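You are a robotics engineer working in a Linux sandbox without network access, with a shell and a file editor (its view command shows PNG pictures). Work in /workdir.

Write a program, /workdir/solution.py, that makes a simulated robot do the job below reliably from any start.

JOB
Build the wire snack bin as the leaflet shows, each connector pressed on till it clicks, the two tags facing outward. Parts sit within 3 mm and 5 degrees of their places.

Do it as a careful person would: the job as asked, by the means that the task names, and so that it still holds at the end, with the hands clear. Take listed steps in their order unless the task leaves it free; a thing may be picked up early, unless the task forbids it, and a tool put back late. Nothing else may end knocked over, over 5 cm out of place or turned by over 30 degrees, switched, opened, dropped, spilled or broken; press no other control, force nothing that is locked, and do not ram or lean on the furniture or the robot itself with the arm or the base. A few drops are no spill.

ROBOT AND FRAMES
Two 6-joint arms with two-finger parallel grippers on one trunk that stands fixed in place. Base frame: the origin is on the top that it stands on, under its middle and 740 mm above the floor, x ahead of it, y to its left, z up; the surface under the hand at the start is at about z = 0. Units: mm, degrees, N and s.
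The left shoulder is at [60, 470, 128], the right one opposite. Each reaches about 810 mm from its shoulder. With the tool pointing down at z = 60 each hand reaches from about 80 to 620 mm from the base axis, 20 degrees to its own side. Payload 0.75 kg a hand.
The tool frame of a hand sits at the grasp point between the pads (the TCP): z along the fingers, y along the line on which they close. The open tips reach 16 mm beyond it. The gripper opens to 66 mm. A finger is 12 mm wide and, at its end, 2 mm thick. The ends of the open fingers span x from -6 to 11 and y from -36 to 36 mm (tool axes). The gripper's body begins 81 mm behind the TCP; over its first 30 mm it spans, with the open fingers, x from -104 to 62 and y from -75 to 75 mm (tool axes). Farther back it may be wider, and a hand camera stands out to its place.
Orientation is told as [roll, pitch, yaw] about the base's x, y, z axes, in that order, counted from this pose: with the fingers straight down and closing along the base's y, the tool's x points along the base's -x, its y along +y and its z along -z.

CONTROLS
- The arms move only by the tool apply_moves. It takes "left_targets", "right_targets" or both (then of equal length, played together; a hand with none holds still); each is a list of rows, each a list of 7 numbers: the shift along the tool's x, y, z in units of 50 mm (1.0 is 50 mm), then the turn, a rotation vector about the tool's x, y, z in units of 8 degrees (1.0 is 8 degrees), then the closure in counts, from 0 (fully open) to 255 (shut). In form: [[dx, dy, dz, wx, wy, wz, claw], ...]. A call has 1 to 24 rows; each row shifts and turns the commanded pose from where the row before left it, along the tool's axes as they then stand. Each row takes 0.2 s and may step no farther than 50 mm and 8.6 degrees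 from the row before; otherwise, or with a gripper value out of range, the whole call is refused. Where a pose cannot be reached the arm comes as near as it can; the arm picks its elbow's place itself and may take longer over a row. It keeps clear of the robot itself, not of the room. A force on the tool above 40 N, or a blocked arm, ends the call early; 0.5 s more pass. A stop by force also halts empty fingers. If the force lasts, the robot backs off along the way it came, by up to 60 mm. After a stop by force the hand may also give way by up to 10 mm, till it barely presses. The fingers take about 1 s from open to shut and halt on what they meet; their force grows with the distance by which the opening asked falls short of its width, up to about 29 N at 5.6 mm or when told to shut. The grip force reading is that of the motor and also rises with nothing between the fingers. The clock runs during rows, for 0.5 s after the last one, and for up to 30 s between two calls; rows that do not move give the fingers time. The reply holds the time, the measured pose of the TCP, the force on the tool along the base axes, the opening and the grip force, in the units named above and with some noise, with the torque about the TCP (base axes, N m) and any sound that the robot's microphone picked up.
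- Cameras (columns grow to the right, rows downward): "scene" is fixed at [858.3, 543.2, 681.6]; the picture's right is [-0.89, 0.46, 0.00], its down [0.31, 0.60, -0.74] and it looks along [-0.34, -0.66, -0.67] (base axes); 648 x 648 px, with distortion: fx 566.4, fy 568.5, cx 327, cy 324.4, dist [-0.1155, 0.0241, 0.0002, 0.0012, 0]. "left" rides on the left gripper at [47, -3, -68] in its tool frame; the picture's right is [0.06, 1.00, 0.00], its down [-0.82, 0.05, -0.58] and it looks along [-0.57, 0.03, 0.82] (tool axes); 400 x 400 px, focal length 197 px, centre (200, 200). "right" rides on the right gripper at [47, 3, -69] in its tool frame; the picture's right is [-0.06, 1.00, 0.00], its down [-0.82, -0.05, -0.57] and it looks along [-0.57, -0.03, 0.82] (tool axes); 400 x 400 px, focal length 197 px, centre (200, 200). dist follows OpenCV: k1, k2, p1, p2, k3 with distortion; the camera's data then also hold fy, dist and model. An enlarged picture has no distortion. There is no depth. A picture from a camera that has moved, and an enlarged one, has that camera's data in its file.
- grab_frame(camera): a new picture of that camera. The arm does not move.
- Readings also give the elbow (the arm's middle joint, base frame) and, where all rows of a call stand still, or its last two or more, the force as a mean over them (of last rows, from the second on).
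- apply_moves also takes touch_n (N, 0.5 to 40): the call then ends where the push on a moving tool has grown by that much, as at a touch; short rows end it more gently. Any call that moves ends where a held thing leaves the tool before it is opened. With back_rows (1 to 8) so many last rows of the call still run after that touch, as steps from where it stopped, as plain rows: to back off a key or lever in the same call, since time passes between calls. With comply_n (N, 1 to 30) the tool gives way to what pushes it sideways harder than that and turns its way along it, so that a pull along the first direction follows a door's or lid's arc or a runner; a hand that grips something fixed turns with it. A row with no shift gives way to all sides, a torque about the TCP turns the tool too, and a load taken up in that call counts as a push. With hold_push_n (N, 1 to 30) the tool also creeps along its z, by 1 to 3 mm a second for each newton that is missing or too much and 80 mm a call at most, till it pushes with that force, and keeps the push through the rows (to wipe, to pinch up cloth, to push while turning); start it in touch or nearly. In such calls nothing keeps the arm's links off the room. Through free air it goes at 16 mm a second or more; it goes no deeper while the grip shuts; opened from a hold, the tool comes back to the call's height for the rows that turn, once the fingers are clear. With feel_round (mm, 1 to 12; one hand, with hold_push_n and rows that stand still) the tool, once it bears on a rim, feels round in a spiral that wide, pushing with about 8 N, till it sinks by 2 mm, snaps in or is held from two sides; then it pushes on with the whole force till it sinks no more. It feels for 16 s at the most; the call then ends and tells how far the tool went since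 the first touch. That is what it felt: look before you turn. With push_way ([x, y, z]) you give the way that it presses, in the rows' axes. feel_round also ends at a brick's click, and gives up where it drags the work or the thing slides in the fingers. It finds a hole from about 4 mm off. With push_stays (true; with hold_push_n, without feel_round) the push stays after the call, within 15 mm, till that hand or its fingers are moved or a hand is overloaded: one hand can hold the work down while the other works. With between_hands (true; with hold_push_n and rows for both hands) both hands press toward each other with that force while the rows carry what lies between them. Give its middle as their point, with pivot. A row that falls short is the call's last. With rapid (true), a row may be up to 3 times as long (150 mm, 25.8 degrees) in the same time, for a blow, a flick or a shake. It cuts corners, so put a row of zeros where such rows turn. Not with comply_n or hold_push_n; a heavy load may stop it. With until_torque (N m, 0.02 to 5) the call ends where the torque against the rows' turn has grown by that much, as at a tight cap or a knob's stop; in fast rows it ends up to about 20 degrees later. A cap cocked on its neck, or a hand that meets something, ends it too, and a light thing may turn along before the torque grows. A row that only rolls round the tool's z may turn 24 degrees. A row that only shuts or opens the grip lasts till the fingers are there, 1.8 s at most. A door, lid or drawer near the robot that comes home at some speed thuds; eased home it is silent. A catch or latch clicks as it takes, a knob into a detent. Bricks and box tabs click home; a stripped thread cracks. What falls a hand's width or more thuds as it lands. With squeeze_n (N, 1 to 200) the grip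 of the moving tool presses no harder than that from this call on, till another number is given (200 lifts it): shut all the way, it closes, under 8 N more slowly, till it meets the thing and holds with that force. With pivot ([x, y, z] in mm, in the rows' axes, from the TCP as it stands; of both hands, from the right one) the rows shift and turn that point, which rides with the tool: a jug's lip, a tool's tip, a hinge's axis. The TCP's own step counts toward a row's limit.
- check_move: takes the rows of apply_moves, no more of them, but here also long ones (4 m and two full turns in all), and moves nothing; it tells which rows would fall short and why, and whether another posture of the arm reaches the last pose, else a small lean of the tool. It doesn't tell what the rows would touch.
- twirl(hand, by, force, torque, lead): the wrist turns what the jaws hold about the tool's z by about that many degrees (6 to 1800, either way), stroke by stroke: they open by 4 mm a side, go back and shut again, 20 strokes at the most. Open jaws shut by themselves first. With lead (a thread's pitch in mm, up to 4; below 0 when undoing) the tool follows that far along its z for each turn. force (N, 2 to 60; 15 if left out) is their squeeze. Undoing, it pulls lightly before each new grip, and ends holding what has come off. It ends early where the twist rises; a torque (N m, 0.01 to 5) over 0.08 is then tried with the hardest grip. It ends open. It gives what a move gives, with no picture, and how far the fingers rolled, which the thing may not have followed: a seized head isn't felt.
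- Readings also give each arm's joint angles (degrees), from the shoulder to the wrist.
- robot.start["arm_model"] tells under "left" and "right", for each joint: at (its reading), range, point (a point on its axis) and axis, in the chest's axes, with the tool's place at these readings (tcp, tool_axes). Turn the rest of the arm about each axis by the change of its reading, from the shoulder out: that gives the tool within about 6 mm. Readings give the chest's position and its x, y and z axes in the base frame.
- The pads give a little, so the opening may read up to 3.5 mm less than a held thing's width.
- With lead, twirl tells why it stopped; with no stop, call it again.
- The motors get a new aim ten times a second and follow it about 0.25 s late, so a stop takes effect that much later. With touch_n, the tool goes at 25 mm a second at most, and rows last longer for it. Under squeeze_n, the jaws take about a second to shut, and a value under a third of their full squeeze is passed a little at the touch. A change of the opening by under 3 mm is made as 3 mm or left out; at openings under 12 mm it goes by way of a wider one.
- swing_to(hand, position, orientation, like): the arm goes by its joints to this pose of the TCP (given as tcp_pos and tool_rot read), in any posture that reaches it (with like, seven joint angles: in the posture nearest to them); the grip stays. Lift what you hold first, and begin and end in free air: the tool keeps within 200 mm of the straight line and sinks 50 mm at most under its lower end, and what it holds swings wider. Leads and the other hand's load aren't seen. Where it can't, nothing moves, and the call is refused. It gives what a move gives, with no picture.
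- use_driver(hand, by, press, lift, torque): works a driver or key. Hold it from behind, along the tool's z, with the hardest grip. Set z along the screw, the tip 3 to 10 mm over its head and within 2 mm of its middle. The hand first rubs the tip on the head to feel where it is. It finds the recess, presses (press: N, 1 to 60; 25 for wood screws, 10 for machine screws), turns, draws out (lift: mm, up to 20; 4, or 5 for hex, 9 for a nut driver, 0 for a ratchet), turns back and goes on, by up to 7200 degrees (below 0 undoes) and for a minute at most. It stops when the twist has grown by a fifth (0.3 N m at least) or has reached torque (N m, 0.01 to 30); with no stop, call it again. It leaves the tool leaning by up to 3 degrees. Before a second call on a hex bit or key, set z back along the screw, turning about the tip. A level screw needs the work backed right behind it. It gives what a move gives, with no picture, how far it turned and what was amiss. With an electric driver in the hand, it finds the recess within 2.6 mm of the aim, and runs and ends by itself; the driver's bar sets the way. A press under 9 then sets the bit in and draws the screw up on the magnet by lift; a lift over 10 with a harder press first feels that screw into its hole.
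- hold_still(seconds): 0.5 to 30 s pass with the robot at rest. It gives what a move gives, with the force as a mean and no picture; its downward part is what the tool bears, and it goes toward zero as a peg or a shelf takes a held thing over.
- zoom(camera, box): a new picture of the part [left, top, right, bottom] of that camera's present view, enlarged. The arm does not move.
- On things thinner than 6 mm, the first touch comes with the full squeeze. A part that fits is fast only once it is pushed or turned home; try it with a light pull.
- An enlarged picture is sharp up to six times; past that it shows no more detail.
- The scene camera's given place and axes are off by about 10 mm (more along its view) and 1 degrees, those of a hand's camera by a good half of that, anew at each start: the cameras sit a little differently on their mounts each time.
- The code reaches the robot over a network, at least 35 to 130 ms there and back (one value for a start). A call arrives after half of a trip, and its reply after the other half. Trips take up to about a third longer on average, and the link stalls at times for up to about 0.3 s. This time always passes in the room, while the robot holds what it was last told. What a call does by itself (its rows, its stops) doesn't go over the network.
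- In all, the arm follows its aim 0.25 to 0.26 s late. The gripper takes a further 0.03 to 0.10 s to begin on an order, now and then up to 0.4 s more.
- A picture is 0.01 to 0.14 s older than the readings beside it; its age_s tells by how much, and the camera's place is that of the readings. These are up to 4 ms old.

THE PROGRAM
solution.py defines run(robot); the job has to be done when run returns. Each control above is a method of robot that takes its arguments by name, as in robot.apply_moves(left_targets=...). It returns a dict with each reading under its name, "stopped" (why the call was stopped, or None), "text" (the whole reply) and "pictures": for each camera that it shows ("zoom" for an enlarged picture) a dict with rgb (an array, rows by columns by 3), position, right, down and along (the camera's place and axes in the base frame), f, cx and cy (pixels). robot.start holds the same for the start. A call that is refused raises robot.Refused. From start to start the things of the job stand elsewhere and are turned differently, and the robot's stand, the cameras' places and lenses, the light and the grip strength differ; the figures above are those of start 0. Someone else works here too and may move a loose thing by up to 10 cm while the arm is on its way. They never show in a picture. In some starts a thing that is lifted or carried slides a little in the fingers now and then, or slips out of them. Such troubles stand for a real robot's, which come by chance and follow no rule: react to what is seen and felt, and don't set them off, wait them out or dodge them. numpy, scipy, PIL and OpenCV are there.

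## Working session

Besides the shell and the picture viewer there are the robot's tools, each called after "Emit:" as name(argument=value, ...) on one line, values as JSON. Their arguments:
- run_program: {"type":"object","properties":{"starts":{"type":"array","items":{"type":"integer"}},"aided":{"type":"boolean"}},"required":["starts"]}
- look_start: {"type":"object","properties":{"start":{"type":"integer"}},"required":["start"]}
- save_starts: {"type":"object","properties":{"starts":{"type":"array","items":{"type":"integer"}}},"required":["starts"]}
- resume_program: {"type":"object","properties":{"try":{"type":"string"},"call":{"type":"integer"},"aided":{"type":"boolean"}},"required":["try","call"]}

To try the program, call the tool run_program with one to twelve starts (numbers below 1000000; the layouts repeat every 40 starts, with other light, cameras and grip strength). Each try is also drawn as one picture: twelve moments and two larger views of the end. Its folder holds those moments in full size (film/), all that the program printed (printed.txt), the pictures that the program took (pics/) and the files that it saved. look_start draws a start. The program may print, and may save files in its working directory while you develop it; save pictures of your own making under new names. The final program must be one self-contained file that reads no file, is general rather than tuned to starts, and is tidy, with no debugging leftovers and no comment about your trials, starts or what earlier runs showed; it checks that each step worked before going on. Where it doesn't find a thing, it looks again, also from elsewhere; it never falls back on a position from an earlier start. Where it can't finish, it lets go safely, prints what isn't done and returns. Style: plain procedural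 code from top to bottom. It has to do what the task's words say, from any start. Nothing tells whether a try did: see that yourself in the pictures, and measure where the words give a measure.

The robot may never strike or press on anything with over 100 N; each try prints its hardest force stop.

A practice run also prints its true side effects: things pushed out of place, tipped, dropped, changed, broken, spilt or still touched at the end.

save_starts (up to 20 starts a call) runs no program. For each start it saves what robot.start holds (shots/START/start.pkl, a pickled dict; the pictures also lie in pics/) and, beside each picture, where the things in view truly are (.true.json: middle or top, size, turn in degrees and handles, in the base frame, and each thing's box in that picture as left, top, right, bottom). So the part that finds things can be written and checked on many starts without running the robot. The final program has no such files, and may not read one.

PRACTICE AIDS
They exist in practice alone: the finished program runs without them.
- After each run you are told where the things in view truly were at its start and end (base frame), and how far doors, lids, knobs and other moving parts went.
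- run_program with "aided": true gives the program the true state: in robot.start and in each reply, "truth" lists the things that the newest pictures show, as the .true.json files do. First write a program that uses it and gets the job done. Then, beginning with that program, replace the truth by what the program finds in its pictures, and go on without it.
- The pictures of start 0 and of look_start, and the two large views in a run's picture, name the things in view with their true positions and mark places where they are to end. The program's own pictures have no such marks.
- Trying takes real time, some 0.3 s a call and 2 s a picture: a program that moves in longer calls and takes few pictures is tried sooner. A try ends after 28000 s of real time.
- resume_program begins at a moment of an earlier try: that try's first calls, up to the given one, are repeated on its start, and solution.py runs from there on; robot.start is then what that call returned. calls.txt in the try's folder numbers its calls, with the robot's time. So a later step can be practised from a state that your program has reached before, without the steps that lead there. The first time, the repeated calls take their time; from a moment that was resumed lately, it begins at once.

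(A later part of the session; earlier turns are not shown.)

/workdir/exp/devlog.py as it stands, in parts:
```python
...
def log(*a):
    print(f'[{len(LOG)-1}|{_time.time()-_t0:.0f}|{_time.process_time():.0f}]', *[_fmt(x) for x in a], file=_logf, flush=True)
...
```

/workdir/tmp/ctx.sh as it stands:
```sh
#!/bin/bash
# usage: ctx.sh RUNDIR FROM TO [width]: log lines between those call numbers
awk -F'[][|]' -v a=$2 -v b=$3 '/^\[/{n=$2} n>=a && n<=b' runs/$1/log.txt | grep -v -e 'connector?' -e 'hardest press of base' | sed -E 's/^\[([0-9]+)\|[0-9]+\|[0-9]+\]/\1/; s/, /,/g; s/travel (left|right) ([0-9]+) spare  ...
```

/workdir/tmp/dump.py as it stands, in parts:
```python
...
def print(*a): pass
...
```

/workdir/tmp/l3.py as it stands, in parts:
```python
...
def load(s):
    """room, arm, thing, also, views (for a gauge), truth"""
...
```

```bash
cd /workdir; tmp/ctx.sh 032_start98 1247 1400 220; cat tmp/v1.py; ls runs/032_start98/pics | sed -n '1,5p;$p'
```

```text
1247 SETBACK the tag does not go onto its seat 
1247 CHECKPOINT setback
1249 travel right 1 19.92 [350.0,-500.0,290.0,-180.0,40.0,-112.0]
1251 travel left 2 3.0 [350.0,500.0,290.0,180.0,40.0,112.0]
1255 search floor scene 5 711.34 0.98 [527.9,-14.0,0.6,0.2,0.0,-111.1]
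1256 search board scene 5 58.13 0.75 [479.6,304.5,2.6,0.7,-0.2,-0.7]
1257 plan tag cost 8.85 of 229 [['left',77,[0.4,-12.2,26.9,179.5,-44.9,89.3]],[560.0,435.0,5.5,-90.0,0.0,0.0],['left',94,[0.0,-13.5,-4.1,0.0,75.0,90.0]],['right',35,[2.6,0.0,25.2,180.0,15.0,0.0]],[446.7,-49.8,114.4,0.2,0
1257 STEP put down tag left
1257 travel left 1 12.0 [560.4,461.9,51.7,178.5,45.1,89.3]
1261   trials 10 [[160.46,169,0.57],[157.14,170,0.52],[156.45,169,0.56]] grip change [0.4,-0.1,-0.4,-0.5,-0.1,-1.4] [[-0.0,-0.0,-0.0],[-11.6,-3.4,-13.1],[0.5,-0.0,0.2]]
1261   seen tag 169 0.57 [559.1,433.9,37.0,-90.1,-1.2,-0.1] ['off',[2.1,-3.1,2.0],'yaw',-0.07,0.0,'tilt',90.07,91]
1270   vantage 228 4.17 4.1
1270 travel left 1 15.76 [490.1,517.8,115.2,141.7,1.9,72.0]
1274 tag? salty [[1.03,[562.7,433.0,3.1,-90.9,-1.1,0.2]],[0.97,[563.2,433.1,5.2,107.4,-0.2,179.9]],[0.94,[563.0,432.6,2.6,88.7,-0.9,0.0]]]
1274   inspected tag True [562.7,433.0,3.1,-90.9,-1.1,0.2] ['off',[3.7,-5.0,-1.9],'yaw',0.17,0.0,'tilt',90.93,90]
1274 plan tag cost 5.48 of 230 [[562.7,433.0,6.1,-90.9,-1.1,0.2],['left',98,[0.0,-13.4,-8.0,0.0,60.0,90.0]],['right',35,[2.6,0.0,25.2,180.0,15.0,0.0]],[446.7,-49.8,114.4,0.2,0.0,-111.1]]
1274 STEP pick tag left
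1274 travel left 2 7.18 [561.7,403.4,56.0,-178.8,29.1,-89.2]
1279   seen tag 136 0.58 [561.3,437.1,6.4,-92.6,0.5,-0.1] ['off',[2.3,-0.9,1.4],'yaw',-0.12,0.0,'tilt',92.64,90]
1286   shut 42.8 for 43 [-0.7,-0.3,0.2]
1289 plan tag cost 3.37 of 229 [['left',98,[0.0,-13.1,-7.7,0.0,60.0,90.0]],['right',35,[2.6,0.0,25.2,180.0,15.0,0.0]],[446.7,-49.8,114.4,0.2,0.0,-111.1]]
1289 STEP hand over tag left
1289 travel left 1 9.32 [426.5,6.7,292.1,100.1,37.1,70.2]
1290   vantage 128 4.21 4.0
1290 travel right 1 38.0 [330.9,-173.4,447.2,133.2,7.1,178.4]
1294   trials 8 [[160.28,170,0.61],[112.44,195,0.5],[81.09,192,0.36]] grip change [0.2,-1.4,-2.6,2.6,-1.0,-1.5] [[-0.0,0.0,0.0],[0.5,-6.0,-10.2],[-0.2,-1.1,-1.7]]
1294   seen tag 170 0.61 [434.6,1.9,291.2,-40.5,49.8,-126.9] ['off',[0.6,-1.1,-0.8],'yaw',-126.92,-126.0,'tilt',60.65,61]
1294 travel right 1 18.42 [440.8,-64.1,313.9,123.3,59.9,-146.5]
1298   trials 8 [[185.48,223,0.65],[129.68,251,0.51],[93.14,273,0.42]] grip change [-0.1,-0.5,0.1,0.5,0.1,1.0] [[-0.0,-0.0,-0.0],[0.3,-8.3,-12.3],[-0.0,-0.8,-2.1],[0.6,-0.1,0.5]]
1298   seen tag 223 0.65 [434.2,2.5,292.1,-39.2,50.5,-125.9] ['off',[1.2,-0.5,-0.9],'yaw',-125.9,-126.0,'tilt',60.47,61]
1305   shut 9.9 for 10 [-0.2,-0.1,-0.5]
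1309 travel left 2 3.0 [350.0,500.0,290.0,180.0,40.0,112.0]
1313 plan tag cost 1.32 of 1 [['right',35,[3.1,0.0,25.5,180.0,15.0,0.0]],[446.7,-49.8,114.4,0.2,0.0,-111.1]]
1313 STEP fit tag right
1313 travel right 1 11.26 [405.9,-50.5,180.9,-179.8,15.0,-111.0]
1314   vantage 56 3.76 3.76
1314 travel left 1 17.4 [273.2,93.7,267.6,-124.4,7.5,-166.5]
1318   seen floor 918 0.95 [527.7,-14.1,0.1,0.3,-0.1,-111.2] ['off',[1.7,-2.1,-9.9],'yaw',-111.18,-111.0,'tilt',0.26,0]
1318   trials 8 [[176.72,154,0.67],[106.39,143,0.44],[102.76,146,0.45]] grip change [1.6,-0.1,0.1,0.7,0.7,0.2] [[-0.1,0.1,-0.0],[1.9,-0.2,1.9],[0.3,-1.4,-0.4]]
1318   seen tag 154 0.67 [405.8,-49.0,155.1,0.9,0.8,-110.7] ['off',[0.8,-2.0,-0.9],'yaw',-110.7,-111.0,'tilt',1.23,1]
1322   seen floor 1109 0.95 [527.4,-14.4,0.2,0.3,-0.1,-111.1] ['off',[1.4,-2.4,-9.8],'yaw',-111.12,-111.0,'tilt',0.31,0]
1322   trials 8 [[175.51,133,0.69],[120.09,128,0.56],[112.82,132,0.48]] grip change [0.2,0.6,-0.2,-0.6,-0.2,-1.6] [[-0.1,0.1,0.0],[1.9,-1.2,0.1],[0.3,-2.2,-0.3]]
1322   seen tag 133 0.69 [441.3,-48.2,133.4,-0.2,-0.4,-112.7] ['off',[1.3,-3.2,-0.6],'yaw',-112.73,-112.0,'tilt',0.43,1]
1326   twist 0 17.24
1334   twist 0 -1.07
1337   seen floor 1042 0.95 [527.8,-14.6,0.6,0.3,-0.1,-111.2] ['off',[1.8,-2.6,-9.4],'yaw',-111.18,-111.0,'tilt',0.35,0]
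1337   trials 8 [[159.56,98,0.66],[118.72,96,0.53],[112.33,117,0.57]] grip change [0.0,-0.0,-0.5,0.9,-0.0,0.1] [[-0.1,0.0,0.0],[1.9,-0.7,-0.0],[0.3,-1.7,-0.5]]
1337   seen tag 98 0.66 [446.5,-52.2,111.4,0.9,-0.7,-110.9] ['off',[1.5,-3.2,-1.6],'yaw',-110.87,-110.0,'tilt',1.17,1]
1343   seen floor 1078 0.96 [527.7,-14.1,0.4,0.3,-0.1,-111.1] ['off',[1.7,-2.1,-9.6],'yaw',-111.05,-111.0,'tilt',0.36,0]
1343   trials 8 [[162.13,97,0.68],[115.3,98,0.49],[108.45,108,0.53]] grip change [-0.0,0.0,-0.3,-0.3,0.3,0.1] [[-0.1,0.1,0.0],[2.9,-1.1,0.2],[0.5,-2.3,-0.9]]
1343   seen tag 97 0.68 [446.8,-50.2,113.7,0.0,0.2,-111.2] ['off',[1.8,-3.2,-1.3],'yaw',-111.22,-110.0,'tilt',0.16,1]
1343   lowered [0.5,0.6,2.6] 0.46
1350   seen floor 1220 0.95 [527.9,-14.2,0.4,0.3,-0.1,-111.1] ['off',[1.9,-2.2,-9.6],'yaw',-111.13,-111.0,'tilt',0.35,0]
1350   seated tag 140 0.69 [1.0,0.8,-1.2] 0.56 ['off',[1.8,-2.8,-2.0],'yaw',-110.99,-110.0,'tilt',0.9,0]
1350 travel left 1 16.39 [350.0,500.0,290.0,180.0,40.0,112.0]
1352 CHECKPOINT tag
1352 travel right 1 20.35 [350.0,-500.0,290.0,-180.0,40.0,-112.0]
1355   vantage 209 3.82 3.68
1355 travel left 1 38.0 [276.2,373.5,201.7,151.0,-6.0,107.4]
1358   match board 119 0.66 [-3.8,5.1,1.4]
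1358 tag? sweet [[1.03,[376.5,354.0,36.4,-0.1,-0.1,90.2]],[1.0,[378.1,353.5,33.3,-0.4,-0.3,90.1]],[0.79,[376.0,354.1,37.4,0.2,-0.5,-89.4]]]
1358   inspected tag True [376.5,354.0,36.4,-0.1,-0.1,90.2] ['off',[2.5,-1.0,0.4],'yaw',90.25,90.0,'tilt',0.19,0]
1358 plan tag cost 3.45 of 2 [[376.5,354.0,36.4,-0.1,-0.1,90.2],['left',27,[-7.1,0.0,22.6,180.0,-45.0,0.0]],[491.5,67.0,113.9,0.4,-0.1,-111.2]]
1358 STEP pick tag left
1358 travel left 1 12.94 [376.6,315.0,90.7,179.8,-45.1,90.4]
1362   seen tag 95 0.72 [376.5,353.2,35.4,0.6,-0.6,89.6] ['off',[2.5,-1.8,-0.6],'yaw',89.57,90.0,'tilt',0.89,0]
1368   shut 9.6 for 10 [-0.2,-0.8,-0.6]
1371 plan tag cost 2.42 of 1 [['left',27,[-6.2,0.0,23.2,180.0,-45.0,0.0]],[491.5,67.0,113.9,0.4,-0.1,-111.2]]
1371 STEP fit tag left
1371 travel left 3 3.0 [458.5,92.2,178.1,-179.5,-45.1,-111.5]
1373   vantage 200 2.95 2.64
1373 travel right 1 38.0 [434.7,-63.7,338.8,-138.7,-15.7,-18.2]
1377   seen floor 561 0.95 [528.2,-13.8,1.5,0.3,-0.1,-111.1] ['off',[2.2,-1.8,-8.5],'yaw',-111.14,-111.0,'tilt',0.33,0]
1377   trials 8 [[124.63,118,0.64],[74.12,120,0.46],[64.93,175,0.38]] grip change [-1.5,-0.2,2.2,-0.7,-0.1,-0.6] [[0.0,-0.0,0.1],[1.4,-0.2,-1.9],[-1.0,-0.5,-1.2]]
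1377   seen tag 118 0.64 [457.8,89.0,157.4,-0.3,-0.1,-111.4] ['off',[2.8,-1.0,1.4],'yaw',-111.39,-111.0,'tilt',0.3,1]
1382   seen floor 822 0.99 [528.3,-13.7,1.5,0.3,-0.1,-111.1] ['off',[2.3,-1.7,-8.5],'yaw',-111.14,-111.0,'tilt',0.35,0]
1382   trials 8 [[125.6,116,0.66],[83.88,98,0.55],[58.78,149,0.34]] grip change [0.5,0.2,0.4,0.0,-0.5,-0.5] [[-0.0,0.0,0.1],[1.7,-1.8,-1.2],[-0.8,0.3,-0.9]]
1382   seen tag 116 0.66 [486.4,69.5,135.7,0.4,-0.3,-111.6] ['off',[2.4,-1.5,1.7],'yaw',-111.57,-111.0,'tilt',0.49,2]
1397   twist 0 0.19
1400   seen floor 826 0.97 [529.7,-14.2,1.2,0.4,-0.1,-111.4] ['off',[2.7,-2.2,-8.8],'yaw',-111.42,-111.0,'tilt',0.37,0]
1400   trials 8 [[121.63,85,0.71],[84.21,92,0.53],[71.12,104,0.47]] grip change [0.3,0.3,-1.0,0.8,0.0,-0.4] [[-0.0,0.0,0.1],[1.9,-2.7,-1.2],[-0.4,0.1,-1.1]]
1400   seen tag 85 0.71 [494.3,67.3,113.3,1.1,-0.2,-111.3] ['off',[3.3,-1.7,0.3],'yaw',-111.32,-111.0,'tilt',1.13,2]
1400   lowered [-0.3,0.6,1.6] 0.77
exec(open('tmp/lib.py').read())
run=sys.argv[1]; L,files=load_run('runs/'+run)
ims=[cv2.imread(files[i]) for i in files if int(sys.argv[2])<=i<=int(sys.argv[3])]
print([(i,L[i][1].get('camera')) for i in files if int(sys.argv[2])<=i<=int(sys.argv[3])])
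show(ims,3,int(sys.argv[4]) if len(sys.argv)>4 else 500)
000_left.json
000_left.png
000_right.json
000_right.png
000_scene.json
989_zoom.png
```

```bash
cd /workdir; tmp/ctx.sh 032_start99 838 1000 200 | grep -v -e "search" -e travel; cat tmp/tr.py
```

```text
838 SETBACK the connector does not click 
838 CHECKPOINT setback
846   seen floor 2529 0.94 [470.6,-63.0,1.8,0.2,-0.2,-166.3] ['off',[-3.4,3.0,-8.2],'yaw',-166.3,-167.0,'tilt',0.28,0]
846   seated grid 358 0.95 [0.3,0.2,-1.0] 0.35 ['off',[-2.4,2.6,1.7],'yaw',-166.38,13.0,'tilt',0.2,0]
846   seated grid 375 0.97 [-0.2,0.4,-1.0] 0.48 ['off',[-2.5,3.8,1.2],'yaw',-166.76,-68.0,'tilt',0.24,90]
846   seated grid 279 0.9 [-0.1,0.6,-0.9] 0.34 ['off',[-3.6,4.0,0.8],'yaw',-76.36,114.0,'tilt',0.18,90]
846   seated connector 211 0.85 [0.1,-0.1,0.5] 1.12 ['off',[-3.4,4.5,0.8],'yaw',-167.22,-77.0,'tilt',0.56,0]
847   there? connector 82 0.93 [585.2,272.5,15.3,-0.9,0.0,37.0]
848   there? connector 95 0.89 [417.0,337.5,16.4,0.1,-2.3,6.9]
849   there? connector 83 0.88 [596.3,348.8,14.5,20.4,-6.3,113.2]
851 plan connector cost 4.39 of 5 [[577.6,27.5,117.8,0.3,0.5,-167.2],['left',141,[6.4,-4.2,9.4,180.0,50.0,-33.0]],[577.7,27.5,123.4,0.2,-0.2,-166.4]]
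851 STEP pick connector left
856   seen connector 220 0.89 [574.5,26.8,116.5,-0.8,0.5,-167.0] ['off',[-6.5,3.8,-0.5],'yaw',-166.99,-77.0,'tilt',0.99,0]
867   shut 34.8 for 34.8 [0.2,1.1,-1.9]
870 plan connector cost 1.94 of 4 [['left',141,[6.2,-4.1,11.3,180.0,50.0,-33.0]],[577.7,27.5,123.4,0.2,-0.2,-166.4]]
870 STEP fit connector left
871   vantage 53 1.9 1.88
875   seen floor 436 0.99 [467.8,-64.3,0.7,0.2,-0.1,-166.6] ['off',[-6.2,2.7,-9.3],'yaw',-166.63,-167.0,'tilt',0.27,0]
875   trials 1 [[76.0,184,0.91]] grip change [-1.0,1.0,0.2,0.4,-0.4,2.4] [[-0.0,0.0,0.0],[0.1,0.3,-1.1],[-0.1,-0.4,-0.1]]
875   seen connector 184 0.91 [577.4,27.7,183.0,0.7,-0.5,-164.1] ['off',[-6.6,3.7,-1.0],'yaw',-164.11,-75.0,'tilt',0.88,1]
882   seen floor 655 0.99 [468.4,-64.6,0.1,0.1,-0.2,-166.6] ['off',[-5.6,2.4,-9.9],'yaw',-166.64,-167.0,'tilt',0.24,0]
882   trials 1 [[68.0,182,0.87]] grip change [-0.3,0.2,-0.2,0.0,0.1,-0.1] [[0.1,-0.0,0.0],[0.1,-1.6,-1.7],[0.1,0.1,-1.5]]
882   seen connector 182 0.87 [575.5,26.5,136.2,0.1,0.0,-166.6] ['off',[-5.5,3.5,-0.8],'yaw',-166.58,-78.0,'tilt',0.11,0]
886   twist 0 8.82
893   twist 3 5.13
898   twist -3 4.01
902   twist -6 3.82
907   twist 6 0.68
910   seen floor 582 0.4 [463.4,-60.7,0.4,0.0,0.2,-167.4] ['off',[-3.6,-2.7,-9.6],'yaw',-167.43,-172.0,'tilt',0.21,0]
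910 SETBACK the floor is not where it should be 
910 CHECKPOINT setback
929 FORGET connector [498.9,157.8,30.0,-32.9,-32.2,-164.3]
935   seen floor 2542 0.95 [463.4,-54.9,2.0,0.3,-0.1,-171.1] ['off',[-3.6,2.1,-8.0],'yaw',-171.08,-172.0,'tilt',0.3,0]
935   seated grid 313 0.94 [0.0,0.3,-1.0] 0.42 ['off',[-2.8,2.1,2.0],'yaw',-171.15,8.0,'tilt',0.13,0]
935   seated grid 398 0.95 [-0.2,0.7,-1.0] 0.23 ['off',[-3.1,3.0,1.8],'yaw',-171.25,-62.0,'tilt',0.15,90]
935   seated grid 336 0.94 [-0.2,0.2,-0.8] 0.29 ['off',[-3.0,3.7,1.5],'yaw',-81.26,68.0,'tilt',0.13,90]
936   there? connector 82 0.91 [585.2,272.4,15.2,-0.9,0.0,37.0]
937   there? connector 95 0.91 [417.2,337.7,16.6,0.3,-2.5,6.8]
938   there? connector 83 0.86 [596.3,348.9,14.7,20.5,-6.4,113.2]
941    flips [[21.9,83,0.93],[-6.5,105,0.67],[-19.77,95,0.49],[-44.47,104,0.27],[21.9,83,0.93],[-6.5,105,0.67]]
941   vantage 160 1.94 1.94
944    flips [[49.8,176,0.97],[-9.7,221,0.67],[-45.81,155,0.41],[-72.64,180,0.29],[49.8,176,0.97],[-10.7,221,0.67]]
944   inspected connector True [484.0,169.5,8.9,-0.4,-0.3,-8.5] ['off',[-5.0,2.5,-1.1],'yaw',-8.54,-99.0,'tilt',0.55,0]
944 plan connector cost 4.27 of 5 [[484.0,169.5,9.7,-0.4,-0.3,-8.5],['left',37,[-4.5,-4.5,10.7,180.0,40.0,-135.0]],[577.2,26.9,124.0,-0.1,-0.3,-81.1]]
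944 STEP pick connector left
948   seen connector 201 0.95 [483.3,169.4,8.9,-0.5,-0.3,-8.5] ['off',[-5.7,2.4,-1.1],'yaw',-8.5,-99.0,'tilt',0.6,0]
957   shut 34.8 for 34.8 [0.3,-0.6,-0.2]
960 plan connector cost 2.24 of 287 [['left',37,[-4.4,-4.4,10.9,180.0,40.0,-135.0]],[577.2,26.9,124.0,-0.1,-0.3,-81.1]]
960 STEP fit connector left
961   vantage 85 1.9 1.9
965   seen floor 721 0.99 [461.1,-54.9,0.1,0.1,-0.2,-171.2] ['off',[-5.9,2.1,-9.9],'yaw',-171.23,-172.0,'tilt',0.21,0]
965   trials 1 [[69.5,177,0.89]] grip change [0.2,-0.5,0.5,0.8,0.4,-0.4] [[0.0,-0.0,-0.0],[-1.8,-0.2,-1.3],[0.4,0.9,-0.7]]
965   seen connector 177 0.89 [557.4,56.9,160.6,0.4,0.4,-81.5] ['off',[-6.6,3.9,-1.4],'yaw',-81.52,-172.0,'tilt',0.51,1]
971   seen floor 640 0.99 [461.3,-54.9,-0.3,0.1,-0.1,-171.1] ['off',[-5.7,2.1,-10.3],'yaw',-171.14,-172.0,'tilt',0.12,0]
971   trials 1 [[62.5,163,0.88]] grip change [0.0,-0.0,0.1,-0.1,-0.0,0.1] [[0.0,-0.0,-0.0],[-0.8,-0.7,-1.2],[0.4,0.5,-0.8]]
971   seen connector 163 0.88 [574.8,26.1,135.6,-0.5,-0.0,-81.1] ['off',[-6.2,4.1,-1.4],'yaw',-81.08,-172.0,'tilt',0.45,0]
972   twist 0 16.43
980   twist 3 5.51
984   twist -3 5.39
990   twist -6 5.8
995   twist 6 -1.45
998   seen floor 532 0.41 [459.7,-50.1,-1.0,-0.1,0.4,-172.5] ['off',[-0.3,-2.1,-11.0],'yaw',-172.53,-176.0,'tilt',0.39,0]
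998 SETBACK the floor is not where it should be 
998 CHECKPOINT setback
import pickle,sys,numpy as np
np.set_printoptions(precision=1,suppress=True,linewidth=200)
L=pickle.load(open('runs/'+sys.argv[1]+'/log.pkl','rb'))
for n in map(int,sys.argv[2:]):
    l=[l for l in L[:n+1] if l[2].get('truth') and 'scene' in l[2]['pictures'] or (l[2].get('truth') and l[1].get('camera')=='scene')][-1]
    ts=l[2]['truth']; fl=[t for t in ts if 'floor' in t['name']][0]
    a=np.radians(fl['yaw']); R=np.array([[np.cos(a),-np.sin(a),0],[np.sin(a),np.cos(a),0],[0,0,1]])
    print(n, fl['centre'], fl['yaw'])
    for t in ts:
        p=(np.array(t['centre'])-fl['centre']*np.array([1,1,0]))@R
        if np.abs(p[:2]).max()<150: print('  ',t['name'],p,t['yaw'],t['tilt'])
```

```bash
cd /workdir; cat > tmp/q1.py <<'E'
import pickle,sys,numpy as np
np.set_printoptions(precision=1,suppress=True,linewidth=220)
L=pickle.load(open('runs/'+sys.argv[1]+'/log.pkl','rb'))
side=sys.argv[4]
for n in range(int(sys.argv[2]),int(sys.argv[3])+1):
    name,k,r=L[n]
    if name=='apply_moves':
        rows=np.array(k[side+'_targets']) if side+'_targets' in k else None
        if rows is None: continue
        print(n,len(rows),'cmd',rows[:,:3].sum(0)*50,rows[:,3:6].sum(0)*8,'pos',np.array(r[side+'_tcp_pos']),np.array(r[side+'_tool_rot']),'F',np.array(r[side+'_ft_force']),'q',np.array(r[side+'_joint angles']))
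E
python3 tmp/q1.py 032_start99 966 996 left; python3 tmp/q1.py 032_start99 876 908 left
```

```text
966 4 cmd [ -5.8 -16.9  37.1] [ 0.5  0.7 -0.5] pos [571.5  27.5 151.7] [ -2.1 -40.9 -35.6] F [-5.3  4.9 -1. ] q [41.4 42.2  0.  49.3 -2.3 47.7  5.9]
967 2 cmd [-3.   1.6  0.3] [ 0.1 -0.4  0.1] pos [572.4  25.2 154.3] [ -2.  -41.3 -36.2] F [-2.   1.9  0.2] q [41.4 42.6  0.  48.3 -2.  47.9  5.2]
968 2 cmd [2.8 2.  2.5] [-0.2  0.3 -0.6] pos [572.9  25.7 151.5] [ -2.2 -41.1 -35.6] F [-4.9  4.2 -1.5] q [41.4 42.8  0.  48.3 -2.1 47.9  5.7]
972 2 cmd [ -8.   -0.1 -10.6] [-0.1 -1.6  0.1] pos [574.9  25.8 152.7] [ -1.8 -41.7 -35.5] F [ 4.6 -3.6  0.6] q [41.4 42.8  0.  48.3 -2.8 47.3  6.2]
973 2 cmd [ 2.6 -1.5  2.3] [-0.2  0.5  0.1] pos [575.1  26.2 150.3] [ -1.8 -41.5 -35.5] F [ 1.8 -1.3 -1.3] q [41.4 42.8  0.  48.7 -2.9 47.1  6.3]
974 2 cmd [-1.9  0.4 -5. ] [ 2.2 -0.6  2.5] pos [573.1  26.7 150.2] [ -1.8 -41.7 -38.7] F [ 5.3 -5.1  0.9] q [40.7 42.1  0.  50.1  0.6 46.1  1. ]
975 2 cmd [ 8.6  0.8 12.7] [0.  1.1 0. ] pos [573.4  26.5 151.1] [ -1.8 -41.9 -38.6] F [-3.6  4.  -0.3] q [40.7 42.1  0.  50.   0.6 46.   1. ]
976 2 cmd [2.2 0.2 2.5] [0.1 0.5 0.1] pos [573.2  26.1 147.8] [ -1.4 -41.4 -39.5] F [-4.9  3.3 -1.1] q [40.7 42.6  0.  49.6  0.8 46.5  0.3]
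977 2 cmd [-5.3  0.7 -7.5] [-0.1 -1.1 -0.6] pos [574.   25.8 144.6] [ -1.9 -41.7 -38.8] F [ 1.6 -2.5 -0.8] q [40.7 42.6  0.  50.2  0.9 45.5  0.7]
978 2 cmd [ 0.2 -0.  -1.1] [-0.1 -0.1 -0. ] pos [573.8  26.9 144.5] [ -2.1 -41.3 -38.4] F [-0.1 -0.3 -0.8] q [40.6 42.6  0.  50.1  0.9 46.   1. ]
979 2 cmd [ 0.1 -2.   0.3] [ 0.  -0.4  0.5] pos [574.3  26.1 142.2] [ -1.9 -41.8 -38.5] F [ 6.5 -5.3  0.9] q [40.7 42.6  0.  50.8  0.6 44.9  1.2]
980 2 cmd [8.9 0.8 9. ] [0.  1.1 0.1] pos [574.5  26.  142.1] [ -2.2 -42.1 -38.4] F [ 1.3 -1.1  0.5] q [40.6 42.4  0.  51.3  1.1 44.2  0.7]
981 2 cmd [-5.1 -0.6 -3.5] [ 0.2 -0.8 -0.3] pos [574.5  26.  142.2] [ -2.1 -42.1 -38.5] F [ 2.4 -2.4  0.8] q [40.6 42.4  0.  51.3  1.  44.2  0.8]
982 3 cmd [ 9.1 -2.3  9.1] [-3.9  1.5 -4.3] pos [572.7  25.9 141.3] [ -1.  -41.5 -34.2] F [-2.9  3.9  0.7] q [42.1 42.7  0.  50.7 -6.  45.6 10.1]
983 2 cmd [0.9 1.6 2.1] [ 0.1  0.1 -1.3] pos [573.   25.6 141.4] [ -2.5 -41.5 -32.1] F [-4.9  6.4  1.5] q [42.1 42.7  0.  50.5 -5.8 45.6 11.5]
984 2 cmd [3.9 0.6 2.9] [-0.1  0.5  0.7] pos [573.6  25.1 141.4] [ -2.8 -41.8 -31.9] F [0.  0.3 9.1] q [42.1 42.8  0.  50.5 -5.7 45.1 11.6]
985 2 cmd [-13.   -1.3 -13.9] [ 0.2 -2.   0. ] pos [573.3  26.  141.5] [ -2.6 -41.6 -32.1] F [-1.4  1.9 -1.6] q [42.  42.7  0.  50.6 -5.7 45.4 11.4]
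986 2 cmd [ 7.3 -1.7  7.9] [-2.1  1.1 -1.7] pos [572.7  26.1 141.7] [ -2.7 -41.5 -29.3] F [-4.2  4.9 -0.4] q [42.7 42.9  0.  50.3 -8.6 46.1 16.1]
987 2 cmd [ 1.6 -1.   2. ] [-0.2  0.4  0.5] pos [572.7  25.  141.7] [ -1.9 -41.5 -30. ] F [-1.7  1.9  0.5] q [42.9 43.1  0.  49.8 -9.2 46.4 16. ]
988 2 cmd [1.7 1.8 1.8] [ 0.1  0.4 -0.4] pos [572.8  25.  141.6] [ -2.1 -41.5 -29.9] F [-2.7  2.4  3.5] q [42.9 43.1  0.  49.8 -9.1 46.4 16. ]
989 2 cmd [1.9 0.3 1.6] [-0.   0.4 -0.3] pos [572.9  24.9 141.6] [ -2.4 -41.3 -29.7] F [-4.4  4.1  4.2] q [42.8 43.2  0.  49.5 -8.6 46.7 15.7]
990 2 cmd [ 3.  -1.4  2. ] [-0.1  0.2  0.2] pos [573.2  24.6 141.5] [ -2.3 -41.5 -29.8] F [0.2 1.5 7.7] q [42.8 43.3  0.  49.5 -8.7 46.5 15.8]
991 2 cmd [-15.    1.5 -15.8] [ 0.4 -2.2  0.1] pos [573.3  25.2 142. ] [ -2.2 -41.4 -29.8] F [ 1.7 -1.4  0.2] q [42.8 43.3  0.  49.4 -8.8 46.6 15.8]
992 5 cmd [-5.1  3.5 -6.6] [ 7.3 -0.8  8.9] pos [573.4  26.7 141.2] [ -2.3 -41.9 -40.6] F [ 2.6 -2.3  0.1] q [40.  42.2  0.  51.6  3.7 44.4 -3.1]
993 2 cmd [10.8  1.1 13.7] [0.2 1.5 0.8] pos [573.   27.  141.2] [ -1.8 -41.7 -42. ] F [-4.7  3.  -0.6] q [39.9 42.3  0.  51.4  4.5 44.8 -4.8]
994 2 cmd [ 1.7 -0.4  3.6] [-0.3  0.1 -0.1] pos [575.3  26.9 139. ] [ -0.8 -41.6 -42.5] F [-4.8  5.  -0.5] q [40.  42.8  0.  50.9  3.4 44.8 -4.3]
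995 2 cmd [ -6.6  -0.1 -10.9] [ 0.3 -1.2 -0.6] pos [574.2  26.9 135.4] [ -1.9 -41.5 -41.7] F [ 4.2 -4.2  0.1] q [39.8 42.9  0.  51.4  4.5 44.4 -4.6]
876 4 cmd [51.6 -0.4 38.6] [1.  1.7 2.6] pos [567.1  25.2 154.2] [ -1.1 -50.7 -22.4] F [ 1.  -2.2  0. ] q [ 46.2  38.3   0.   60.5 -29.7  36.5  40.1]
877 2 cmd [ 0.7 -0.   3.8] [ 0.  -0.1  0.4] pos [568.6  26.  147.6] [ -0.7 -50.3 -22.7] F [-3.1  2.7  0.2] q [ 46.1  38.9   0.   60.5 -29.8  36.4  40.1]
878 2 cmd [-15.9  -2.6 -14.5] [ 0.6 -1.8 -0.3] pos [569.9  24.6 154.1] [ -0.3 -50.9 -23.4] F [ 2.5 -2.2 -1.3] q [ 46.1  38.8   0.   59.7 -29.7  36.6  39.4]
879 2 cmd [ 3.8  0.3 -0.5] [-0.   0.4 -0.5] pos [568.4  25.7 151.1] [ -0.5 -50.8 -22.9] F [ 4.3 -4.2  0.6] q [ 46.2  38.6   0.   60.7 -30.3  36.1  40.5]
883 2 cmd [11.3 -0.9 10.9] [-0.2  1.4  0.3] pos [567.1  25.6 150.4] [ -1.3 -50.4 -22.1] F [-4.   3.6 -0.3] q [ 46.2  38.5   0.   60.7 -29.7  36.4  40.4]
884 2 cmd [-0.1  0.5  2.2] [-0.2 -0.1  0.6] pos [568.2  24.5 149.1] [ -0.3 -50.5 -23.4] F [-2.8  3.7  0. ] q [ 46.2  38.9   0.   60.3 -29.7  36.4  39.6]
885 2 cmd [5.5 0.7 3.8] [-0.1  0.2 -0.5] pos [569.4  23.9 145.9] [ -1.4 -50.7 -21.9] F [ 0.3 -1.   1.7] q [ 46.2  39.3   0.   60.2 -30.3  36.   41.1]
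886 2 cmd [-8.3  0.5 -8.8] [ 0.3 -1.1  0.4] pos [569.4  24.3 144.5] [ -0.2 -50.6 -23.2] F [ 3.2 -3.3  0. ] q [ 46.2  39.3   0.   60.5 -30.6  35.9  40.6]
887 2 cmd [ 1.3 -0.4  2.3] [-0.3  0.3 -0.3] pos [569.6  24.6 144.6] [  0.  -50.7 -23.4] F [ 1.8 -1.6 -0.6] q [ 46.2  39.3   0.   60.5 -30.8  35.8  40.7]
888 2 cmd [-2.9  1.8 -4.1] [ 2.5 -0.6  1.3] pos [568.6  25.5 142.8] [ -1.2 -50.6 -25. ] F [ 4.8 -5.  -0.9] q [ 45.4  38.3   0.   62.6 -27.2  33.   36.4]
889 2 cmd [13.4  0.6 11.5] [-0.4  1.   0.7] pos [568.4  25.  141.6] [ -0.9 -50.9 -25.7] F [ 1.  -1.3  2.7] q [ 45.4  38.3   0.   63.  -27.4  32.4  36.3]
890 2 cmd [3.8 0.6 3.2] [-0.3  0.3  0.1] pos [568.8  25.1 141.5] [ -0.6 -51.  -25.9] F [ 0.5 -1.   3. ] q [ 45.4  38.3   0.   63.  -27.8  32.2  36.5]
891 2 cmd [2.  0.6 1.5] [-0.1  0.2 -0.1] pos [569.2  25.2 141.2] [ -0.8 -51.2 -25.4] F [-4.3  2.8  2.7] q [ 45.4  38.4   0.   63.1 -28.3  32.1  37.3]
892 2 cmd [2.5 0.2 1.2] [0.1 0.5 0.2] pos [569.2  25.3 141.2] [ -0.8 -51.1 -25.4] F [-2.2  1.9  4.6] q [ 45.4  38.4   0.   63.  -28.4  32.2  37.4]
893 2 cmd [2.  0.  1.2] [0.1 0.3 0.2] pos [569.3  25.  141.2] [ -0.5 -51.3 -25.7] F [ 0.5 -2.1  6.8] q [ 45.5  38.4   0.   63.1 -28.7  32.2  37.5]
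894 2 cmd [-17.6  -2.9 -13.2] [ 0.3 -2.3 -0.7] pos [569.2  25.2 141.6] [ -0.4 -51.3 -25.6] F [ 0.9 -1.7 -0.7] q [ 45.5  38.4   0.   63.1 -29.   32.3  37.8]
895 2 cmd [10.6 -2.7  7.9] [-4.3  1.6 -3.4] pos [567.   24.9 139.4] [ -0.2 -50.5 -20.8] F [-4.1  4.4  1.4] q [ 47.   39.8   0.   60.6 -34.   37.2  45.6]
896 2 cmd [ 1.2 -0.   2.6] [-0.3  0.1 -0.7] pos [567.7  23.5 139.3] [  0.  -50.7 -20.7] F [-4.2  5.9  2.4] q [ 47.2  40.2   0.   60.  -34.6  37.5  46.2]
897 2 cmd [4.3 2.3 3.1] [-0.   0.6 -0.6] pos [568.2  23.3 139.2] [ -1.1 -50.5 -19.7] F [-4.9  6.3  5.5] q [ 47.   40.2   0.   59.8 -33.7  37.5  45.9]
898 2 cmd [2.1 0.7 1.1] [-0.3  0.   0.2] pos [568.5  23.4 139.2] [ -1.1 -50.5 -19.6] F [-3.6  4.9  6. ] q [ 47.   40.3   0.   59.7 -33.6  37.5  45.9]
899 2 cmd [-16.5  -2.1 -13.9] [ 0.8 -1.6  0.6] pos [568.8  23.9 139.1] [ -1.3 -50.3 -19.4] F [ 2.3 -2.5 -0.5] q [ 46.9  40.3   0.   59.7 -33.4  37.6  45.9]
900 2 cmd [10.4 -1.4  7.7] [-2.8  0.7 -1.4] pos [566.8  24.9 138.6] [  0.3 -50.4 -18.4] F [-4.   5.   1.6] q [ 47.8  40.8   0.   58.9 -36.6  40.1  49.4]
901 2 cmd [ 1.4 -1.   2.5] [-0.1  0.3 -1.1] pos [568.   23.7 138.5] [ -0.7 -50.5 -16.9] F [-5.   5.3  2.3] q [ 47.9  41.2   0.   58.3 -36.7  40.3  50.4]
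902 2 cmd [2.7 1.4 2.1] [-0.1  0.4  0.1] pos [568.1  23.6 138.4] [ -0.7 -50.6 -16.9] F [-4.6  4.3  4.6] q [ 47.9  41.2   0.   58.2 -36.8  40.3  50.4]
903 2 cmd [-13.5   1.1 -12.4] [ 0.6 -1.5  0.6] pos [568.2  23.6 138.5] [ -0.8 -50.7 -16.9] F [ 3.6 -4.3  2.7] q [ 47.8  41.1   0.   58.4 -36.9  40.   50.6]
904 4 cmd [-7.2  4.4 -5.6] [ 9.  -1.   7.3] pos [569.   26.3 138.1] [ -0.9 -50.8 -27.9] F [ 5.2 -5.9 -1.2] q [ 44.6  38.    0.   64.2 -24.5  30.3  32.1]
905 2 cmd [9.7 0.2 8.5] [0.  0.7 0.7] pos [569.3  25.9 138.1] [ -0.9 -51.  -28.2] F [ 1.5 -3.3 -0.4] q [ 44.5  38.    0.   64.3 -23.9  29.9  31.4]
906 2 cmd [6.  0.4 4.8] [-0.1  0.5  0.4] pos [569.7  25.7 137.5] [ -0.9 -51.2 -28.3] F [ 2.3 -0.1  3.4] q [ 44.5  38.    0.   64.5 -24.1  29.4  31.5]
907 2 cmd [1.4 0.5 0.2] [-0.1  0.3  0.2] pos [569.7  25.8 137.4] [ -1.1 -51.2 -28.2] F [ 1.2 -2.1  2.1] q [ 44.5  38.    0.   64.6 -24.   29.4  31.5]
```

```bash
cd /workdir; for d in runs/031_* runs/032_*; do echo -n "$d: "; grep -h "twist" $d/log.txt | awk '{printf "%s:%s ", $3,$4}' | sed -E 's/0:-?[0-2]\.[0-9]+ /. /g'; echo; done; sed -n '/^def align/,/^def sweep/p' src/d_see.py
```

```text
runs/031_start123: . . . . . . . . . . . . . . . . 
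runs/031_start81: . . . . . . . . . . . . 0:12.46 3:5.18 -3:1.7 . . . 
runs/031_start82: . . . . . 0:8.41 . . . 0:-4.16 0:-3.58 . 0:4.84 3:4.94 -3:4.95 -6:5.61 6:5.34 . . . . 0:5.39 . . 
runs/031_start83: 0:13.11 . . . . . . . . 0:11.2 3:5.24 -3:4.58 -6:3.16 6:4.71 . . . . . . . . 
runs/031_start84: . . . . . . . . 0:-3.73 . . . . . . 
runs/031_start86: . . . . . . . . . . . . . . . 
runs/031_start87: . . . . . . . . 0:-4.03 . . . . . 0:4.48 3:4.3 -3:4.54 -6:5.09 6:4.54 0:4.7 3:4.55 -3:4.8 -6:5.7 6:6.09 0:4.93 3:5.02 -3:4.94 -6:5.42 6:4.44 0:4.26 3:4.26 -3:4.14 -6:3.99 6:6.17 0:14.24 3:5.63 -3:4.67 -6:5.02 6:6.84 0:4.13 3:4.36 -3:5.44 -6:5.56 6:3.88 . 
runs/031_start89: . . . . 0:12.56 . . . . . . . . . . . . 0:10.54 . . 
runs/031_start91: 0:20.0 0:12.18 . . . . . . . . . . . . . . 0:11.91 . . 
runs/031_start92: . . 0:3.01 . 0:4.81 . . . . . . . . 0:5.41 3:-0.33 . . . . 
runs/031_start93: . . . . . . . . . . . . . 0:4.11 . . 
runs/031_start94: . . . 0:16.06 . . . . . . . . 0:7.92 3:5.7 -3:3.06 -6:2.54 . . . . . . 0:13.02 0:13.03 0:8.14 . 0:6.05 . 
runs/032_start120: . . . 0:7.11 . . . . . 0:-3.16 . . . . . . . 0:9.99 . 0:11.62 . 
runs/032_start121: . . . . . . . . . . . . 0:5.05 3:3.81 -3:5.8 -6:6.51 6:5.9 . . . 0:9.68 . . 
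runs/032_start122: . . . . . . . 0:3.69 3:2.58 0:-3.67 . . . . . . . 
runs/032_start86: . . . . . . . . . . . . . 0:5.95 3:2.88 . . . . 
runs/032_start87: . . . . . . . . . . . . . 0:10.01 . . 
runs/032_start92: . . 0:11.53 . . . . . . . 0:4.91 3:5.08 -3:4.86 -6:4.73 6:3.59 . . . . . . 
runs/032_start94: . . . 0:14.48 . 0:5.29 . 0:8.85 . . . 0:6.96 3:5.58 -3:-0.49 0:4.22 3:3.62 -3:0.83 . 0:16.27 3:5.1 -3:4.55 -6:5.61 6:5.35 . 0:13.02 3:5.89 -3:2.26 . . 0:13.9 3:5.73 -3:6.92 -6:6.38 6:7.11 . 0:-3.33 0:17.79 . . . 
runs/032_start95: . . . . . . . . . 0:5.69 3:4.13 -3:3.16 -6:2.96 . . 0:8.44 3:5.3 -3:5.07 -6:5.42 6:6.81 . . . 
runs/032_start96: . . . . . . . . . . . . . . . 
runs/032_start97: . . . . 
runs/032_start98: . . 0:5.2 . . 0:6.3 . . . . . . . . . . 0:10.54 0:8.72 0:8.55 0:8.41 0:11.93 0:8.91 0:17.24 . . 
runs/032_start99: . . . . . . . . . . 0:8.82 3:5.13 -3:4.01 -6:3.82 6:0.68 0:16.43 3:5.51 -3:5.39 -6:5.8 6:-1.45 . 0:15.21 3:8.84 -3:4.54 -6:5.22 6:5.7 . . . . 0:14.45 3:5.14 -3:4.98 -6:5.06 6:7.38 . . . 
def align(room, views, thing, reach=9.0):
    """Slides each picture till the thing's marks meet the most lines."""
    marks = moved_marks(thing.pose, marks_of(room, thing))
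    x, y = every(*[np.arange(-reach, reach + 0.1, 0.75)] * 2)
    for view in views:
        shown = marks[visible(view, marks, solids_of(room.things, opaque_only=True))]
        slides, total = np.c_[x, y] @ view.pose[:3, :2].T, np.zeros(len(x))
        for wires in set(shown[:, RADIUS] > 0):
            some = shown[(shown[:, RADIUS] > 0) == wires]
            maps = line_maps(view, wires, np.median(project(view, some[:, AT])[1]))
            total += line_strength(view, maps, some[:, AT] - slides[:, None], some[:, ALONG]).sum(axis=1)
        view.pose = pose(p=slides[np.argmax((total + 1) * (1 - 0.012 * np.hypot(x, y)))]) @ view.pose


def locate(room, views, thing, doubt=RESTING):
    """Finds a thing that is a few millimetres from where it is thought to be, in the first camera's frame."""
    align(room, views, thing)
    return fit(room, views, [thing], [doubt], (3, 2, 1.2))[0]


def sweep(view, marks, stances, middle, half, step, count, mask=None):
```

```bash
cd /workdir; python3 tmp/q1.py 032_start92 1176 1196 right; python3 tmp/q1.py 032_start99 606 618 left; tmp/ctx.sh 032_start99 598 640 200
```

```text
1176 24 cmd [-310.9  155.7  488.2] [-11.8   3.6 -18.9] pos [326.6  32.7  53.4] [ -2.8 -31.   91.8] F [-2.3 -2.2  0.7] q [ 56.9  31.2   0.   84.4  23.7  39.2 -49.3]
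1180 2 cmd [-6.  -1.9 17.4] [-0.1  0.1  0.4] pos [331.1  47.3  41.4] [ -2.5 -31.1  91.1] F [-1.8 -3.9  0.7] q [ 57.4  34.7   0.   80.5  23.3  39.2 -47.9]
1181 2 cmd [-0.6  1.5  7.5] [ 0.  -0.  -0.2] pos [328.6  50.5  35.2] [ -2.2 -30.9  91. ] F [-1.6 -3.   0.4] q [ 57.8  35.7   0.   80.   23.3  39.  -47.6]
1182 2 cmd [-0.7 -0.8  6. ] [ 0.2 -0.1 -0.3] pos [329.3  53.7  31.6] [ -2.2 -30.9  91. ] F [-1.1 -2.6  0.3] q [ 57.9  36.6   0.   79.2  23.3  38.8 -47.5]
1183 2 cmd [-0.1  0.1  6. ] [ 0.1 -0.2 -0.2] pos [329.8  57.9  27.1] [ -3.1 -31.3  91.5] F [-1.3 -3.   0.9] q [ 58.3  37.3   0.   79.   23.   37.5 -47.5]
1184 2 cmd [1.8 1.1 5.8] [-0.7  0.4  0.1] pos [330.1  59.5  23.8] [ -2.8 -31.   91.9] F [-3.3 -6.4  4.3] q [ 58.3  38.2   0.   78.   23.2  38.2 -48.1]
1185 2 cmd [3.1 1.9 3.5] [-0.1  0.2  0.7] pos [330.4  59.8  23.5] [ -2.2 -31.3  91.3] F [-2.6 -7.7  7.2] q [ 58.1  38.3   0.   78.   24.1  38.2 -48.3]
1186 2 cmd [1.3 0.5 1.8] [ 0.4  0.3 -0.2] pos [330.9  59.4  23.3] [ -1.9 -31.2  90.6] F [-2.7 -8.8 13.1] q [ 58.1  38.3   0.   78.   23.9  38.2 -47.5]
1187 2 cmd [0.6 1.3 1.8] [ 0.2  0.1 -0.8] pos [330.7  59.7  23.8] [ -2.9 -30.9  91.4] F [ -3.8 -12.5  16.8] q [ 58.4  38.2   0.   77.9  22.7  38.  -47.1]
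1188 2 cmd [1.4 0.2 1.8] [-0.3 -0.2  0.3] pos [330.5  59.9  23.8] [ -2.9 -31.3  92. ] F [ -3.1 -11.4  15.9] q [ 58.3  38.2   0.   78.1  23.5  37.8 -48.3]
1189 2 cmd [-0.2  0.4  1.4] [0.1 0.2 0.6] pos [330.8  59.7  23.7] [ -2.7 -31.3  91.3] F [ -6.6 -15.9  18.6] q [ 58.3  38.2   0.   78.1  23.4  37.8 -47.6]
1190 2 cmd [0.4 1.1 1.6] [-0.2  0.2 -0. ] pos [330.7  59.7  23.7] [ -2.7 -31.2  91.3] F [ -6.5 -18.2  19.7] q [ 58.3  38.2   0.   78.1  23.4  37.8 -47.6]
1191 2 cmd [0.9 1.2 2. ] [-0.2  0.1 -0.1] pos [330.7  59.8  23.8] [ -2.7 -31.2  91.3] F [ -6.1 -19.1  21.9] q [ 58.3  38.2   0.   78.1  23.3  37.8 -47.6]
1192 7 cmd [0. 0. 0.] [0. 0. 0.] pos [327.1  64.5  23.5] [ -2.4 -31.5  90.7] F [-4.5 -8.8 15.7] q [ 58.9  38.5   0.   77.7  23.2  37.5 -46.5]
1193 2 cmd [-18.7  -3.7 -24.2] [ 1.  -1.6 -0.3] pos [326.7  62.6  23.6] [ -2.4 -30.6  91.1] F [ 0.2  0.  -1.6] q [ 58.8  38.5   0.   77.3  22.2  38.6 -46. ]
1194 2 cmd [-7.9 -0.7 -9.4] [ 0.2 -0.9  0.5] pos [326.9  64.2  33.1] [ -2.4 -31.4  90.6] F [ 0.9  2.8 -2. ] q [ 58.9  37.6   0.   77.3  22.3  38.7 -45.3]
1195 2 cmd [ -6.2  -0.9 -10.2] [ 0.1 -0.  -0.1] pos [325.8  62.9  40.8] [ -2.  -31.2  90.3] F [-0.1  0.  -2.5] q [ 58.9  36.8   0.   77.1  21.9  40.  -44.6]
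1196 24 cmd [ 332.4 -160.1 -491.2] [10.2 -1.9 17.9] pos [ 364.7 -487.6  285.5] [  0.5 -36.8  67.9] F [ 2.8 -1.   0.1] q [-26.3 -12.8   0.  100.6  36.8  94.8 -92.1]
608 24 cmd [ 54.8 -80.1  20.8] [ -33.2  -34.2 -132.1] pos [407.1 253.7  99.2] [ -1.9 -26.2  53.6] F [ 0.4 -0.3  0.3] q [ 44.4  14.4   0.  100.3 -28.1  69.5 108.5]
609 2 cmd [13.8  2.2 27.4] [-0.8 -0.   0.3] pos [406.2 253.3  68.8] [ -0.8 -26.1  53.3] F [ 0.2 -0.5  1.5] q [ 44.4  17.6   0.  102.  -28.6  66.2 110.5]
613 3 cmd [-3.4  2.1 23.1] [-0.2  0.3 -0.3] pos [412.2 263.7  49.4] [ -0.8 -26.1  53.3] F [ 0.5 -0.4  1.9] q [ 42.7  18.9   0.  104.1 -29.6  62.5 111. ]
614 2 cmd [-0.   0.2  7.6] [-0.1  0.3 -0.1] pos [414.1 265.7  43.4] [ -0.9 -26.1  53.2] F [ 1.1 -1.5  2.4] q [ 42.4  19.5   0.  104.6 -30.1  61.2 111.3]
615 2 cmd [-0.3  0.6  6.1] [-0.2  0.3 -0.3] pos [416.6 268.3  40.3] [ -1.1 -25.8  53.4] F [ 2.1 -1.5  6.7] q [ 41.7  19.7   0.  104.8 -29.9  60.4 111. ]
616 2 cmd [0.9 0.8 6.1] [-0.3 -0.2 -0. ] pos [419.3 270.3  37.4] [ -1.4 -26.   53.1] F [ 2.8 -1.8 11.3] q [ 41.4  20.    0.  105.2 -30.6  59.4 111. ]
617 2 cmd [2.3 2.6 6.7] [-0.9  0.2 -0.5] pos [420.3 272.3  34.6] [ -1.  -26.2  53. ] F [ 5.1 -2.9 16.1] q [ 41.1  20.4   0.  105.2 -30.9  59.3 111. ]
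618 2 cmd [ -8.3  -9.6 -15.9] [ 3.  -0.4  0.8] pos [421.2 272.3  34.7] [ -1.3 -26.2  53. ] F [ 1.9 -0.8  0.4] q [ 41.1  20.4   0.  105.2 -30.9  59.  111.1]
598   push 17 [-0.5,-0.8,16.0] [0.3,0.6,0.2]
599   TEXT apply_moves ['heard: snap']
599   push 20 [3.0,3.6,19.9] [-0.0,0.1,1.1]
601 CHECKPOINT connector
601 travel right 1 7.09 [350.0,-500.0,290.0,-180.0,40.0,-112.0]
604   vantage 142 2.32 2.13
604 travel left 1 25.14 [476.0,375.2,85.0,-128.2,7.4,121.9]
607    flips [[25.2,94,0.94],[-10.2,116,0.64],[-13.32,55,0.44],[-26.26,76,0.37],[24.2,94,0.93],[-11.2,116,0.63]]
607   inspected connector True [420.2,283.5,18.2,0.5,-0.5,9.0] ['off',[-5.8,3.5,-0.8],'yaw',9.03,-171.0,'tilt',0.67,0]
607 plan connector cost 2.07 of 5 [[420.2,283.5,18.2,0.5,-0.5,9.0],['left',36,[-3.3,-3.3,11.8,-180.0,28.0,-135.0]],[451.4,-6.7,120.8,0.1,-0.1,-76.7]]
607 STEP pick connector left
607 travel left 2 3.23 [404.7,262.1,69.4,180.0,28.7,-126.0]
612   seen connector 249 0.83 [420.2,282.5,18.2,-0.3,-0.0,9.2] ['off',[-5.8,2.5,-0.8],'yaw',9.16,-171.0,'tilt',0.31,0]
617 SETBACK the left hand meets something 
617 CHECKPOINT setback
622 travel left 1 13.0 [350.0,500.0,290.0,180.0,40.0,112.0]
627 search floor scene 5 1051.27 0.98 [465.6,-68.0,-0.2,0.2,-0.1,-166.7]
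628 search board scene 5 15.09 0.38 [679.8,-606.6,-0.3,-0.0,-0.1,180.0]
631   seen floor 2736 0.95 [467.2,-67.5,2.3,0.3,-0.2,-166.7] ['off',[-3.8,2.5,-7.7],'yaw',-166.67,-167.0,'tilt',0.34,0]
631   seated grid 372 0.95 [0.1,0.1,-0.9] 0.33 ['off',[-3.1,2.4,2.3],'yaw',-166.65,13.0,'tilt',0.12,0]
631   seated grid 410 0.94 [0.2,0.3,-1.0] 0.4 ['off',[-2.5,3.0,2.0],'yaw',-166.99,-77.0,'tilt',0.17,90]
631   seated grid 233 0.93 [-0.1,0.1,-0.8] 0.44 ['off',[-3.5,2.7,2.1],'yaw',-76.95,-72.0,'tilt',0.1,90]
631   seated grid 299 0.94 [-0.0,0.1,-0.9] 0.31 ['off',[-3.0,3.6,1.5],'yaw',-76.67,129.0,'tilt',0.11,90]
631   seated grid 344 0.95 [0.1,-0.2,-0.7] 0.25 ['off',[-3.4,3.1,1.7],'yaw',-166.88,-51.0,'tilt',0.29,90]
632   there? connector 94 0.96 [469.4,248.8,15.8,-0.5,-0.1,0.0]
633   there? connector 94 0.93 [417.1,284.5,18.1,-0.3,-0.1,9.0]
634   there? connector 82 0.91 [585.2,272.4,15.1,-0.8,0.1,37.0]
635   there? connector 95 0.91 [417.3,337.8,16.8,0.2,-2.3,6.9]
636   there? connector 83 0.87 [596.2,348.8,14.5,20.5,-6.4,113.1]
638   vantage 165 1.99 1.96
638 travel left 1 26.8 [392.2,372.3,121.3,-124.8,-13.1,-162.6]
```

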